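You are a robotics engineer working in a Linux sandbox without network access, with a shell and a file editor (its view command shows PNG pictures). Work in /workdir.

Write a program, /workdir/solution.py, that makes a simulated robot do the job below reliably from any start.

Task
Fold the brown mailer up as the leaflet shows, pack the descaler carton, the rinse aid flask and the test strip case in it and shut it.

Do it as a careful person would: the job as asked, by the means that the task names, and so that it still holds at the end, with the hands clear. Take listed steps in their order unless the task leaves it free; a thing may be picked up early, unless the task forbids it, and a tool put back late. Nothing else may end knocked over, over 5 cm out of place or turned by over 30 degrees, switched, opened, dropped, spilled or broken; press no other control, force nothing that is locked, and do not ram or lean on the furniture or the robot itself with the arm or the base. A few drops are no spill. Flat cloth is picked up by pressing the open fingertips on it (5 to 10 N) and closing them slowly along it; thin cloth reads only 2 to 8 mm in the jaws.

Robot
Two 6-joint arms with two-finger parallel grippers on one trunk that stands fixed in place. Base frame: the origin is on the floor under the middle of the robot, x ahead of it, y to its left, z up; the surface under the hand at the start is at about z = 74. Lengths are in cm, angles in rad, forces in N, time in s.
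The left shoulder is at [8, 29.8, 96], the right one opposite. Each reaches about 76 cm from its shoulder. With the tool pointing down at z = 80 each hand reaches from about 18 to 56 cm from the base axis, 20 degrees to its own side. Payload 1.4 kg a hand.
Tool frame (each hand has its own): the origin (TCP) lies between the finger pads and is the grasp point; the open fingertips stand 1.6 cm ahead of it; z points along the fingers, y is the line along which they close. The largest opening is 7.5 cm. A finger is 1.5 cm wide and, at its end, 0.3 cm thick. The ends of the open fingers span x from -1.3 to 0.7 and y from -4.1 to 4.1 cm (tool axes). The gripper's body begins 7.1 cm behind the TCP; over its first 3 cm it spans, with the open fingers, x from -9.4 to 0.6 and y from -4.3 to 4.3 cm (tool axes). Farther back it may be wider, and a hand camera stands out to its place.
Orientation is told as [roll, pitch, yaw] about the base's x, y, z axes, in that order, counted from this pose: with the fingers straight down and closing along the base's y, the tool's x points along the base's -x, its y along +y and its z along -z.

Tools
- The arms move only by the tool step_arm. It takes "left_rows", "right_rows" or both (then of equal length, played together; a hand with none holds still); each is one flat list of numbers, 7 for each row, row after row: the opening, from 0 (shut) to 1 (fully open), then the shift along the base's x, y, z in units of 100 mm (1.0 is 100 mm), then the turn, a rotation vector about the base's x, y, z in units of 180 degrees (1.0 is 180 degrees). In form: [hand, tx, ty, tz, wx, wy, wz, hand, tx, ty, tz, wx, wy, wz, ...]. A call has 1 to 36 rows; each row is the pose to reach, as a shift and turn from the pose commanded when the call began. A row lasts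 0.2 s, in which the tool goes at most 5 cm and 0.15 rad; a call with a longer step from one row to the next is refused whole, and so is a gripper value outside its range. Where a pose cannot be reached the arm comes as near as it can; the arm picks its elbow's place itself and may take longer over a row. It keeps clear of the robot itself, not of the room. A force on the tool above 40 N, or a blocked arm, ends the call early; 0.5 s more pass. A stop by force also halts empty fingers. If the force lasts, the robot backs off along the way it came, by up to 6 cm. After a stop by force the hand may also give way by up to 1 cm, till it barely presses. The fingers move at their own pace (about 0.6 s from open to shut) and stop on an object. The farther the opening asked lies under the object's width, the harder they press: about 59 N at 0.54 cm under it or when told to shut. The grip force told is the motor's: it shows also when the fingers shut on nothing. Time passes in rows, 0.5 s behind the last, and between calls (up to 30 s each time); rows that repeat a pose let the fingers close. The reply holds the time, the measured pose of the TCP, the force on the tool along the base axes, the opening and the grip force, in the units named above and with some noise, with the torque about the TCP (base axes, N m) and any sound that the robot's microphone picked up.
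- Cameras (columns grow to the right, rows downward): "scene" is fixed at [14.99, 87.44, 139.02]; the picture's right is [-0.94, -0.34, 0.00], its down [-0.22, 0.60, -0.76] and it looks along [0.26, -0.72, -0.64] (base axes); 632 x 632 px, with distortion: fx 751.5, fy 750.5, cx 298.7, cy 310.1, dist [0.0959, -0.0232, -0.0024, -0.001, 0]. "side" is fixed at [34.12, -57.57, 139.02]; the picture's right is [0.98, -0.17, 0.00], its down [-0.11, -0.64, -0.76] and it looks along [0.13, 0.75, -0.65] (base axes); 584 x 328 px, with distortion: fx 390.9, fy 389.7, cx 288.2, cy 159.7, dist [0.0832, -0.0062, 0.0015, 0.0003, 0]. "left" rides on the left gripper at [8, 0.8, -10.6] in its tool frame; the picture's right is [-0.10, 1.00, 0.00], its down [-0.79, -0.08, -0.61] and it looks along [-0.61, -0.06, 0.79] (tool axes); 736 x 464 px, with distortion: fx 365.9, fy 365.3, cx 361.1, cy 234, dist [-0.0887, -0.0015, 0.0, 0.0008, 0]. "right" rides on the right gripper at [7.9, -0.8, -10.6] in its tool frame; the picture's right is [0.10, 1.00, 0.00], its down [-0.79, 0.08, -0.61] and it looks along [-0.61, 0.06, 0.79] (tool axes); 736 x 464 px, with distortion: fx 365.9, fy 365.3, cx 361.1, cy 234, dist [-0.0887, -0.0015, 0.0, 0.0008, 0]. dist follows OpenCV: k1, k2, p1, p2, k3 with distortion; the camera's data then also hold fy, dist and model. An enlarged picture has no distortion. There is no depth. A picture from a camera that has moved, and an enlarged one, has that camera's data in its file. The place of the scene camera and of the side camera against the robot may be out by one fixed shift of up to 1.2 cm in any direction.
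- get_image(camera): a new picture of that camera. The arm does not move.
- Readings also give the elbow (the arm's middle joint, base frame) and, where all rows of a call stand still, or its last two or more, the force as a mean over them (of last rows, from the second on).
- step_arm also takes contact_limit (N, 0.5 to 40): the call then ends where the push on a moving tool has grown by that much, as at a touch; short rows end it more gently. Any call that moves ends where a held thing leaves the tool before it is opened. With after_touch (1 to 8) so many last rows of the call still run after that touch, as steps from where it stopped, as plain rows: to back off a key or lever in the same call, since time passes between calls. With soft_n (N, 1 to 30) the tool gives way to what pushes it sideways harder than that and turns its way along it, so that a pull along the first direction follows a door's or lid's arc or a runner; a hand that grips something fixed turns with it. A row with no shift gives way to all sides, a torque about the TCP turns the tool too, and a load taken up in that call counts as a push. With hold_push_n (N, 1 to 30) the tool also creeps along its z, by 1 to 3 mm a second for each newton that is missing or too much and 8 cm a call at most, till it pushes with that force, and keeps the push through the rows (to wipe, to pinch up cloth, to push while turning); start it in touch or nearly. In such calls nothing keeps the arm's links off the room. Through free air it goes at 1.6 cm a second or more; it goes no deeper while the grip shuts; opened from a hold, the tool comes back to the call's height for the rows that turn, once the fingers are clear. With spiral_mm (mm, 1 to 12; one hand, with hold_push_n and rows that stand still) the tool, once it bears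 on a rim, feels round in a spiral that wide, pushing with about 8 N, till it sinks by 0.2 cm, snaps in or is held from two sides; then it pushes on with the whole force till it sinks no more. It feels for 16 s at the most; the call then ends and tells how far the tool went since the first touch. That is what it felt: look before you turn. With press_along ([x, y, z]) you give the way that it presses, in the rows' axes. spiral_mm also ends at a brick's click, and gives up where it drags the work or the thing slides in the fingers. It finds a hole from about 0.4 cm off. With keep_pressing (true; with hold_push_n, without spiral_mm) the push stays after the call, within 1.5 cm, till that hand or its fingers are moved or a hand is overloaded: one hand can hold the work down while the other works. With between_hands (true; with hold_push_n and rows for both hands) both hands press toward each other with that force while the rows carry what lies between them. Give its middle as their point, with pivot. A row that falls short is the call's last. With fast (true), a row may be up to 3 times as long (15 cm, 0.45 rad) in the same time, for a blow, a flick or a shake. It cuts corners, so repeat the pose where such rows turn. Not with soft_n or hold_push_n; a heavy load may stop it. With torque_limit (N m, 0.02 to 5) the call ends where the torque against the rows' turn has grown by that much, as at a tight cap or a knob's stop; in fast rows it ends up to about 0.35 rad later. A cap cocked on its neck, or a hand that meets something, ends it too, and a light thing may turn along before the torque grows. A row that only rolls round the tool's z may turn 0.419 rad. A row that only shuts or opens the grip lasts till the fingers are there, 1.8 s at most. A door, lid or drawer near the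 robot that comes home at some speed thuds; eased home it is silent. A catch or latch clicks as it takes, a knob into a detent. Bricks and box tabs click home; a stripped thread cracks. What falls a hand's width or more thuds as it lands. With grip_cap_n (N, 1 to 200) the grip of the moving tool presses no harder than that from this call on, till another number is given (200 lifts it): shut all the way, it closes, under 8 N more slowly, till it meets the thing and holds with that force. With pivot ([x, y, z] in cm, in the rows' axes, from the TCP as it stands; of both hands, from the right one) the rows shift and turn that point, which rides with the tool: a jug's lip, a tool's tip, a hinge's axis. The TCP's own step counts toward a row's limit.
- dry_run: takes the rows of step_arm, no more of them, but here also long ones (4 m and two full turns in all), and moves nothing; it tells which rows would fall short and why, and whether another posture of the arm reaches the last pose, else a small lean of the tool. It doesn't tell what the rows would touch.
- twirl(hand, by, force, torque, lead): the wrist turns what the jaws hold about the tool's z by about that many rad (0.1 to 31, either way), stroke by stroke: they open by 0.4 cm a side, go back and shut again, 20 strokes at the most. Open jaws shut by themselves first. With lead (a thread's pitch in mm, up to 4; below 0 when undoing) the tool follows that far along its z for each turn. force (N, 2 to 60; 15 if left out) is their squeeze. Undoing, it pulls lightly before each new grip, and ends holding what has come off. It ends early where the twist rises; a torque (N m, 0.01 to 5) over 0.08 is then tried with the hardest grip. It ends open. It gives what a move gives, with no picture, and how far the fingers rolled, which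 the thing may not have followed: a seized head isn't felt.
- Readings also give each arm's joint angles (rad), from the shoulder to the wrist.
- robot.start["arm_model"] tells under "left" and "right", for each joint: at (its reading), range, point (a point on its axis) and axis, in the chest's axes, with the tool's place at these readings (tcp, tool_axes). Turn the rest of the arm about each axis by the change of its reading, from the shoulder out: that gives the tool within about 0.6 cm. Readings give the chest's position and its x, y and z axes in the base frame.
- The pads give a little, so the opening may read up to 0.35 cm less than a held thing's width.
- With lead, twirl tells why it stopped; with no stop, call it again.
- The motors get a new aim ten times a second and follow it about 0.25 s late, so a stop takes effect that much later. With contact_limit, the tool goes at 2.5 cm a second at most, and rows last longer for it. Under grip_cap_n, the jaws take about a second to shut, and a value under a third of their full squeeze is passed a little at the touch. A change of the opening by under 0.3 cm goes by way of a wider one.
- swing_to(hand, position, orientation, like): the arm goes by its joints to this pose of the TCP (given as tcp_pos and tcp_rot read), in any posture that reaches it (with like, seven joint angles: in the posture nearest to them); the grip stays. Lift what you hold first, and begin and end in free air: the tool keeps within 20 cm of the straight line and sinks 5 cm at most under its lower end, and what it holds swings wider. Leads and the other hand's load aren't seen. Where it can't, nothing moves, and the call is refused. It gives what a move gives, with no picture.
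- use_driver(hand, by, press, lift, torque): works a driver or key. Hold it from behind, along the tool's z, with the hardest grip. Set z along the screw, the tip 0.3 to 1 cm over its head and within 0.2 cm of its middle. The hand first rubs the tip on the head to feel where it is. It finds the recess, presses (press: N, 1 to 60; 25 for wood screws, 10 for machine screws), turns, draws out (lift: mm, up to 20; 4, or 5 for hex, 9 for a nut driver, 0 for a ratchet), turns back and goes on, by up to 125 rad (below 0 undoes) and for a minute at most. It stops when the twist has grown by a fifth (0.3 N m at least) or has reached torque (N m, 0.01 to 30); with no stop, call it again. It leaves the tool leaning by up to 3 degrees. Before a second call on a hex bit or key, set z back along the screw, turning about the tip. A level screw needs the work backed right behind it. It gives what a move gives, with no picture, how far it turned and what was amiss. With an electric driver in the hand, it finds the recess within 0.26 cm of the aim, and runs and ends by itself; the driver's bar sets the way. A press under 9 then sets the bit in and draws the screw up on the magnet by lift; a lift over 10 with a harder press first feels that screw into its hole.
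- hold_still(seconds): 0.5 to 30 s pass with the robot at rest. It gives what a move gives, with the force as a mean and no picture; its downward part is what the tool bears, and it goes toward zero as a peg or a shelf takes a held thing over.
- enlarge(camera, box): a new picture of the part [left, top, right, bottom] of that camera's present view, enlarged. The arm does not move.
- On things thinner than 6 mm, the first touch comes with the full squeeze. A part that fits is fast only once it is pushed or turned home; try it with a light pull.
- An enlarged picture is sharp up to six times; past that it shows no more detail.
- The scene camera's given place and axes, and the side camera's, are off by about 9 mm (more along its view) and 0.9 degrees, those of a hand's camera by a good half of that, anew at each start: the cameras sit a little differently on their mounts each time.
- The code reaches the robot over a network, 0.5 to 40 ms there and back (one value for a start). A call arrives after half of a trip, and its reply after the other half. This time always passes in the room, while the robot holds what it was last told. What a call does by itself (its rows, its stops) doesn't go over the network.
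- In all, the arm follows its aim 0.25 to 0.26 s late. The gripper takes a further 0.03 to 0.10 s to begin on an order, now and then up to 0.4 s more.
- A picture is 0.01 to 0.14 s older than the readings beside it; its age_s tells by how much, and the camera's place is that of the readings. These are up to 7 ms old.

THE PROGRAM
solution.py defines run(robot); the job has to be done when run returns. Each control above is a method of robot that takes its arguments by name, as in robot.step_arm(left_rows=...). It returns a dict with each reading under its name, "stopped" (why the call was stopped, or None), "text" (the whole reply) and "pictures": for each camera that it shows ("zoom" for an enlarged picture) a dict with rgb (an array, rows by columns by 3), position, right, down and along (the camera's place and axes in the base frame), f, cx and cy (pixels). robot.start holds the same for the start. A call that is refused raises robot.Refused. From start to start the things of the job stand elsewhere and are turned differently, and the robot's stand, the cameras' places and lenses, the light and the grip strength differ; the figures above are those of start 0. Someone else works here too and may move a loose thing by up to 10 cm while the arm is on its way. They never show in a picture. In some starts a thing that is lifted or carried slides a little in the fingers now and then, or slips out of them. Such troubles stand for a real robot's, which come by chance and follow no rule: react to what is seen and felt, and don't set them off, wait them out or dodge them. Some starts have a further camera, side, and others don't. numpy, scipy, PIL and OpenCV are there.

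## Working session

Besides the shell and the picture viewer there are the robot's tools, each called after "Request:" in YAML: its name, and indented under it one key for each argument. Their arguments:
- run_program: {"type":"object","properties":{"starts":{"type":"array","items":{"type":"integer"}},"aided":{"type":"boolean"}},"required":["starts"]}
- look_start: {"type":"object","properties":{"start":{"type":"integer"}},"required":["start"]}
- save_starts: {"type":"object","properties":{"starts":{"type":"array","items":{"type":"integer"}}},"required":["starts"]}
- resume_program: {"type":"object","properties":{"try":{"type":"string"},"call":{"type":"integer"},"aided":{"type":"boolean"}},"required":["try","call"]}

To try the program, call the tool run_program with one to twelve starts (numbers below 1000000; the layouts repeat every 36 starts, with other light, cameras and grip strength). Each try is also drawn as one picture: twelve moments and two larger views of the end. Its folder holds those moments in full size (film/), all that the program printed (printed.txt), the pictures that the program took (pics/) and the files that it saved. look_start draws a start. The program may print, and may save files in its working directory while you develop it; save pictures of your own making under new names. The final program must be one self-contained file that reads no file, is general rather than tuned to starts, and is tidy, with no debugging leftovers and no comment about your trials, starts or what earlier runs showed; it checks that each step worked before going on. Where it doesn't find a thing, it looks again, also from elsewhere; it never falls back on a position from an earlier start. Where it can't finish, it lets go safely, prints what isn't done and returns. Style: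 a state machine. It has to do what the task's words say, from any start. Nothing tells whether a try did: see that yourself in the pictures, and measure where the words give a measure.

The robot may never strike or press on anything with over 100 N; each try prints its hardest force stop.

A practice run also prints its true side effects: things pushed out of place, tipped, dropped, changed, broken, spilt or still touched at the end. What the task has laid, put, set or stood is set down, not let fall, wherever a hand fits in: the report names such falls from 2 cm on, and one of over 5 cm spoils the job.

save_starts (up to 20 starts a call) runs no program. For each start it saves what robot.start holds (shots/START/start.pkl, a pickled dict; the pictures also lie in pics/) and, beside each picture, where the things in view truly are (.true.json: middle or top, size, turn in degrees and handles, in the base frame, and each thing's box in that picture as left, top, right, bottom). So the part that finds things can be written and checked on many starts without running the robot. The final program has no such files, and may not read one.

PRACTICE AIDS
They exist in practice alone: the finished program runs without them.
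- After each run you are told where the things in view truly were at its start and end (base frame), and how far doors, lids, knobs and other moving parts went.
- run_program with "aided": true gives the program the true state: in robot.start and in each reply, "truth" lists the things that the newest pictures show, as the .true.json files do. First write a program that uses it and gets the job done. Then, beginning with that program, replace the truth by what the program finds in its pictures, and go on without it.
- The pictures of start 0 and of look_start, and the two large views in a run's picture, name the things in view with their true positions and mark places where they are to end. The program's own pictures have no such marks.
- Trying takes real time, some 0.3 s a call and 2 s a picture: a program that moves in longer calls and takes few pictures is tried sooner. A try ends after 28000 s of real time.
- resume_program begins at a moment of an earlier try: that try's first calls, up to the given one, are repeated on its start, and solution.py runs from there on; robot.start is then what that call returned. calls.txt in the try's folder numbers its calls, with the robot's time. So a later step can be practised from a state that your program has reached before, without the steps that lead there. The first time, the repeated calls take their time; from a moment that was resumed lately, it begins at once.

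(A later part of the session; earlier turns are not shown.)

Request:
resume_program:
  try: "101_start155"
  call: 485

```text
start 155: the program ran to its end; ended at 863 s after 0 calls; force stops 0; side effects: none; picture: runs/105_start155/film.png
truly, at the start (base frame, cm): brown mailer middle [42.9, 7.0, 74.1], turned 98.0 degrees; descaler carton middle [33.2, -30.1, 74.9], turned -22.0 degrees; brown mailer inside top [42.5, 7.0, 74.3], turned 98.0 degrees; rinse aid flask middle [30.2, 25.1, 75.0], turned 117.0 degrees; test strip case middle [62.8, -15.9, 74.8], turned 179.0 degrees; brown mailer right back ear middle [32.6, 17.5, 74.1], turned to 0.0 degrees (shut 90.0, open 0.0); brown mailer left back ear middle [36.0, -6.0, 74.1], turned to 0.0 degrees (shut 90.0, open 0.0); brown mailer left lid wing middle [27.2, -6.7, 74.1], turned to 0.0 degrees (shut 90.0, open 0.0); brown mailer right lid wing middle [24.0, 15.6, 74.1], turned to 0.0 degrees (shut 90.0, open 0.0); brown mailer back wall middle [34.2, 5.7, 74.1], turned to -0.0 degrees (shut 90.0, open 0.0); brown mailer lid middle [25.6, 4.5, 74.1], turned to -0.0 degrees (shut 90.0, open 0.0); brown mailer right outer wall middle [41.0, 20.2, 74.1], turned to -0.0 degrees (shut 90.0, open 0.0); brown mailer left wall top middle [45.4, -9.9, 74.1], turned to 0.0 degrees (shut 90.0, open 0.0); brown mailer left outer wall middle [44.9, -6.1, 74.1], turned to -0.0 degrees (shut 90.0, open 0.0); brown mailer left inner wall middle [46.0, -13.6, 74.1], turned to 0.0 degrees (shut 90.0, open 0.0); brown mailer right wall top middle [40.4, 23.9, 74.1], turned to 0.0 degrees (shut 90.0, open 0.0)
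truly, at the end (base frame, cm): brown mailer middle [39.3, 2.0, 74.1], turned -89.0 degrees; descaler carton middle [40.0, 1.7, 75.2], turned 91.0 degrees; brown mailer inside top [39.7, 2.0, 74.3], turned -89.0 degrees; rinse aid flask middle [48.8, 25.9, 75.0], turned 136.0 degrees; test strip case middle [61.1, -22.9, 74.8], turned -148.0 degrees; brown mailer left back ear middle [42.3, 11.6, 77.6], turned to 89.5 degrees (shut 90.0, open 0.0); brown mailer left lid wing middle [49.7, 10.4, 84.3], turned to 101.9 degrees (shut 90.0, open 0.0); brown mailer left outer wall middle [39.1, 11.8, 77.6], turned to 89.6 degrees (shut 90.0, open 0.0); brown mailer left wall top middle [39.1, 11.5, 81.1], turned to 82.0 degrees (shut 90.0, open 0.0); brown mailer left inner wall middle [39.1, 11.1, 77.8], turned to 97.3 degrees (shut 90.0, open 0.0); brown mailer left front ear middle [35.8, 11.4, 77.7], turned to 89.5 degrees (shut 90.0, open 0.0); brown mailer lid middle [50.3, 2.3, 81.8], turned to -78.3 degrees (shut 90.0, open 0.0); brown mailer back wall middle [44.9, 2.1, 77.6], turned to 86.7 degrees (shut 90.0, open 0.0); brown mailer tuck flap middle [58.5, 2.5, 83.0], turned to 0.3 degrees (shut 90.0, open 0.0); brown mailer right wall top middle [39.6, -7.5, 81.1], turned to 78.4 degrees (shut 90.0, open 0.0); brown mailer front wall middle [33.6, 1.8, 77.6], turned to 85.1 degrees (shut 90.0, open 0.0)
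truly, parts that move: brown mailer right back ear turns from 90 (shut) to 0 (open) degrees: 0 at the start, -27.8 to 149.3 on the way, 89.5 at the end; brown mailer left back ear turns from 90 (shut) to 0 (open) degrees: 0 at the start, -27.8 to 149.8 on the way, 89.5 at the end; brown mailer left lid wing turns from 90 (shut) to 0 (open) degrees: 0 at the start, 0 to 172 on the way, 101.9 at the end; brown mailer right lid wing turns from 90 (shut) to 0 (open) degrees: 0 at the start, 0 to 172 on the way, 96.5 at the end; brown mailer back wall turns from 90 (shut) to 0 (open) degrees: -0 at the start, -0.1 to 146.6 on the way, 86.7 at the end; brown mailer lid turns from 90 (shut) to 0 (open) degrees: -0 at the start, -137.4 to 0.1 on the way, -78.3 at the end; brown mailer right outer wall turns from 90 (shut) to 0 (open) degrees: -0 at the start, -1.1 to 90.5 on the way, 89.7 at the end; brown mailer left wall top turns from 90 (shut) to 0 (open) degrees: 0 at the start, -0.9 to 95.4 on the way, 82 at the end
STOPPED: stopped in row 4 (left hand): the held thing left the tool; the commanded pose is now the measured one
t: 863.1
left_tcp_pos: [48.54, 24.15, 79.43]
left_tcp_rot: [-0.021, -0.119, -0.956]
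left_force: [-3.0, 1.1, 1.0]
left_torque: [-0.04, 0.07, 0.0]
left_gripper_width: 2.22
left_gripper_force: 0.1
left_joint angles: [0.171, 0.819, 0.0, 1.41, 0.845, 1.473, -0.784]
left_elbow: [27.01, 26.32, 114.09]
right_tcp_pos: [30.34, -22.34, 100.38]
right_tcp_rot: [-0.029, -0.588, 1.056]
right_force: [0.5, 0.1, 0.2]
right_torque: [-0.02, 0.0, -0.02]
right_gripper_width: 7.41
right_gripper_force: 0.0
right_joint angles: [0.145, -0.335, 0.0, 2.046, 1.019, 1.136, -0.812]
right_elbow: [-0.76, -31.19, 120.94]
left joints allow a turn about the tool's z of: [1.222, -2.967]
chest position: [-0.01, -0.02, 96.0]
ches
```

```bash
cd /workdir && cp keep_101.py solution.py && cmp solution.py keep_101.py && echo restored
```

```text
restored
```

```bash
cd /workdir && cmp solution.py runs/101_start159/solution.py && python3 -c "import solution; print('final file in place:', callable(solution.run))"
```

```text
final file in place: True
```

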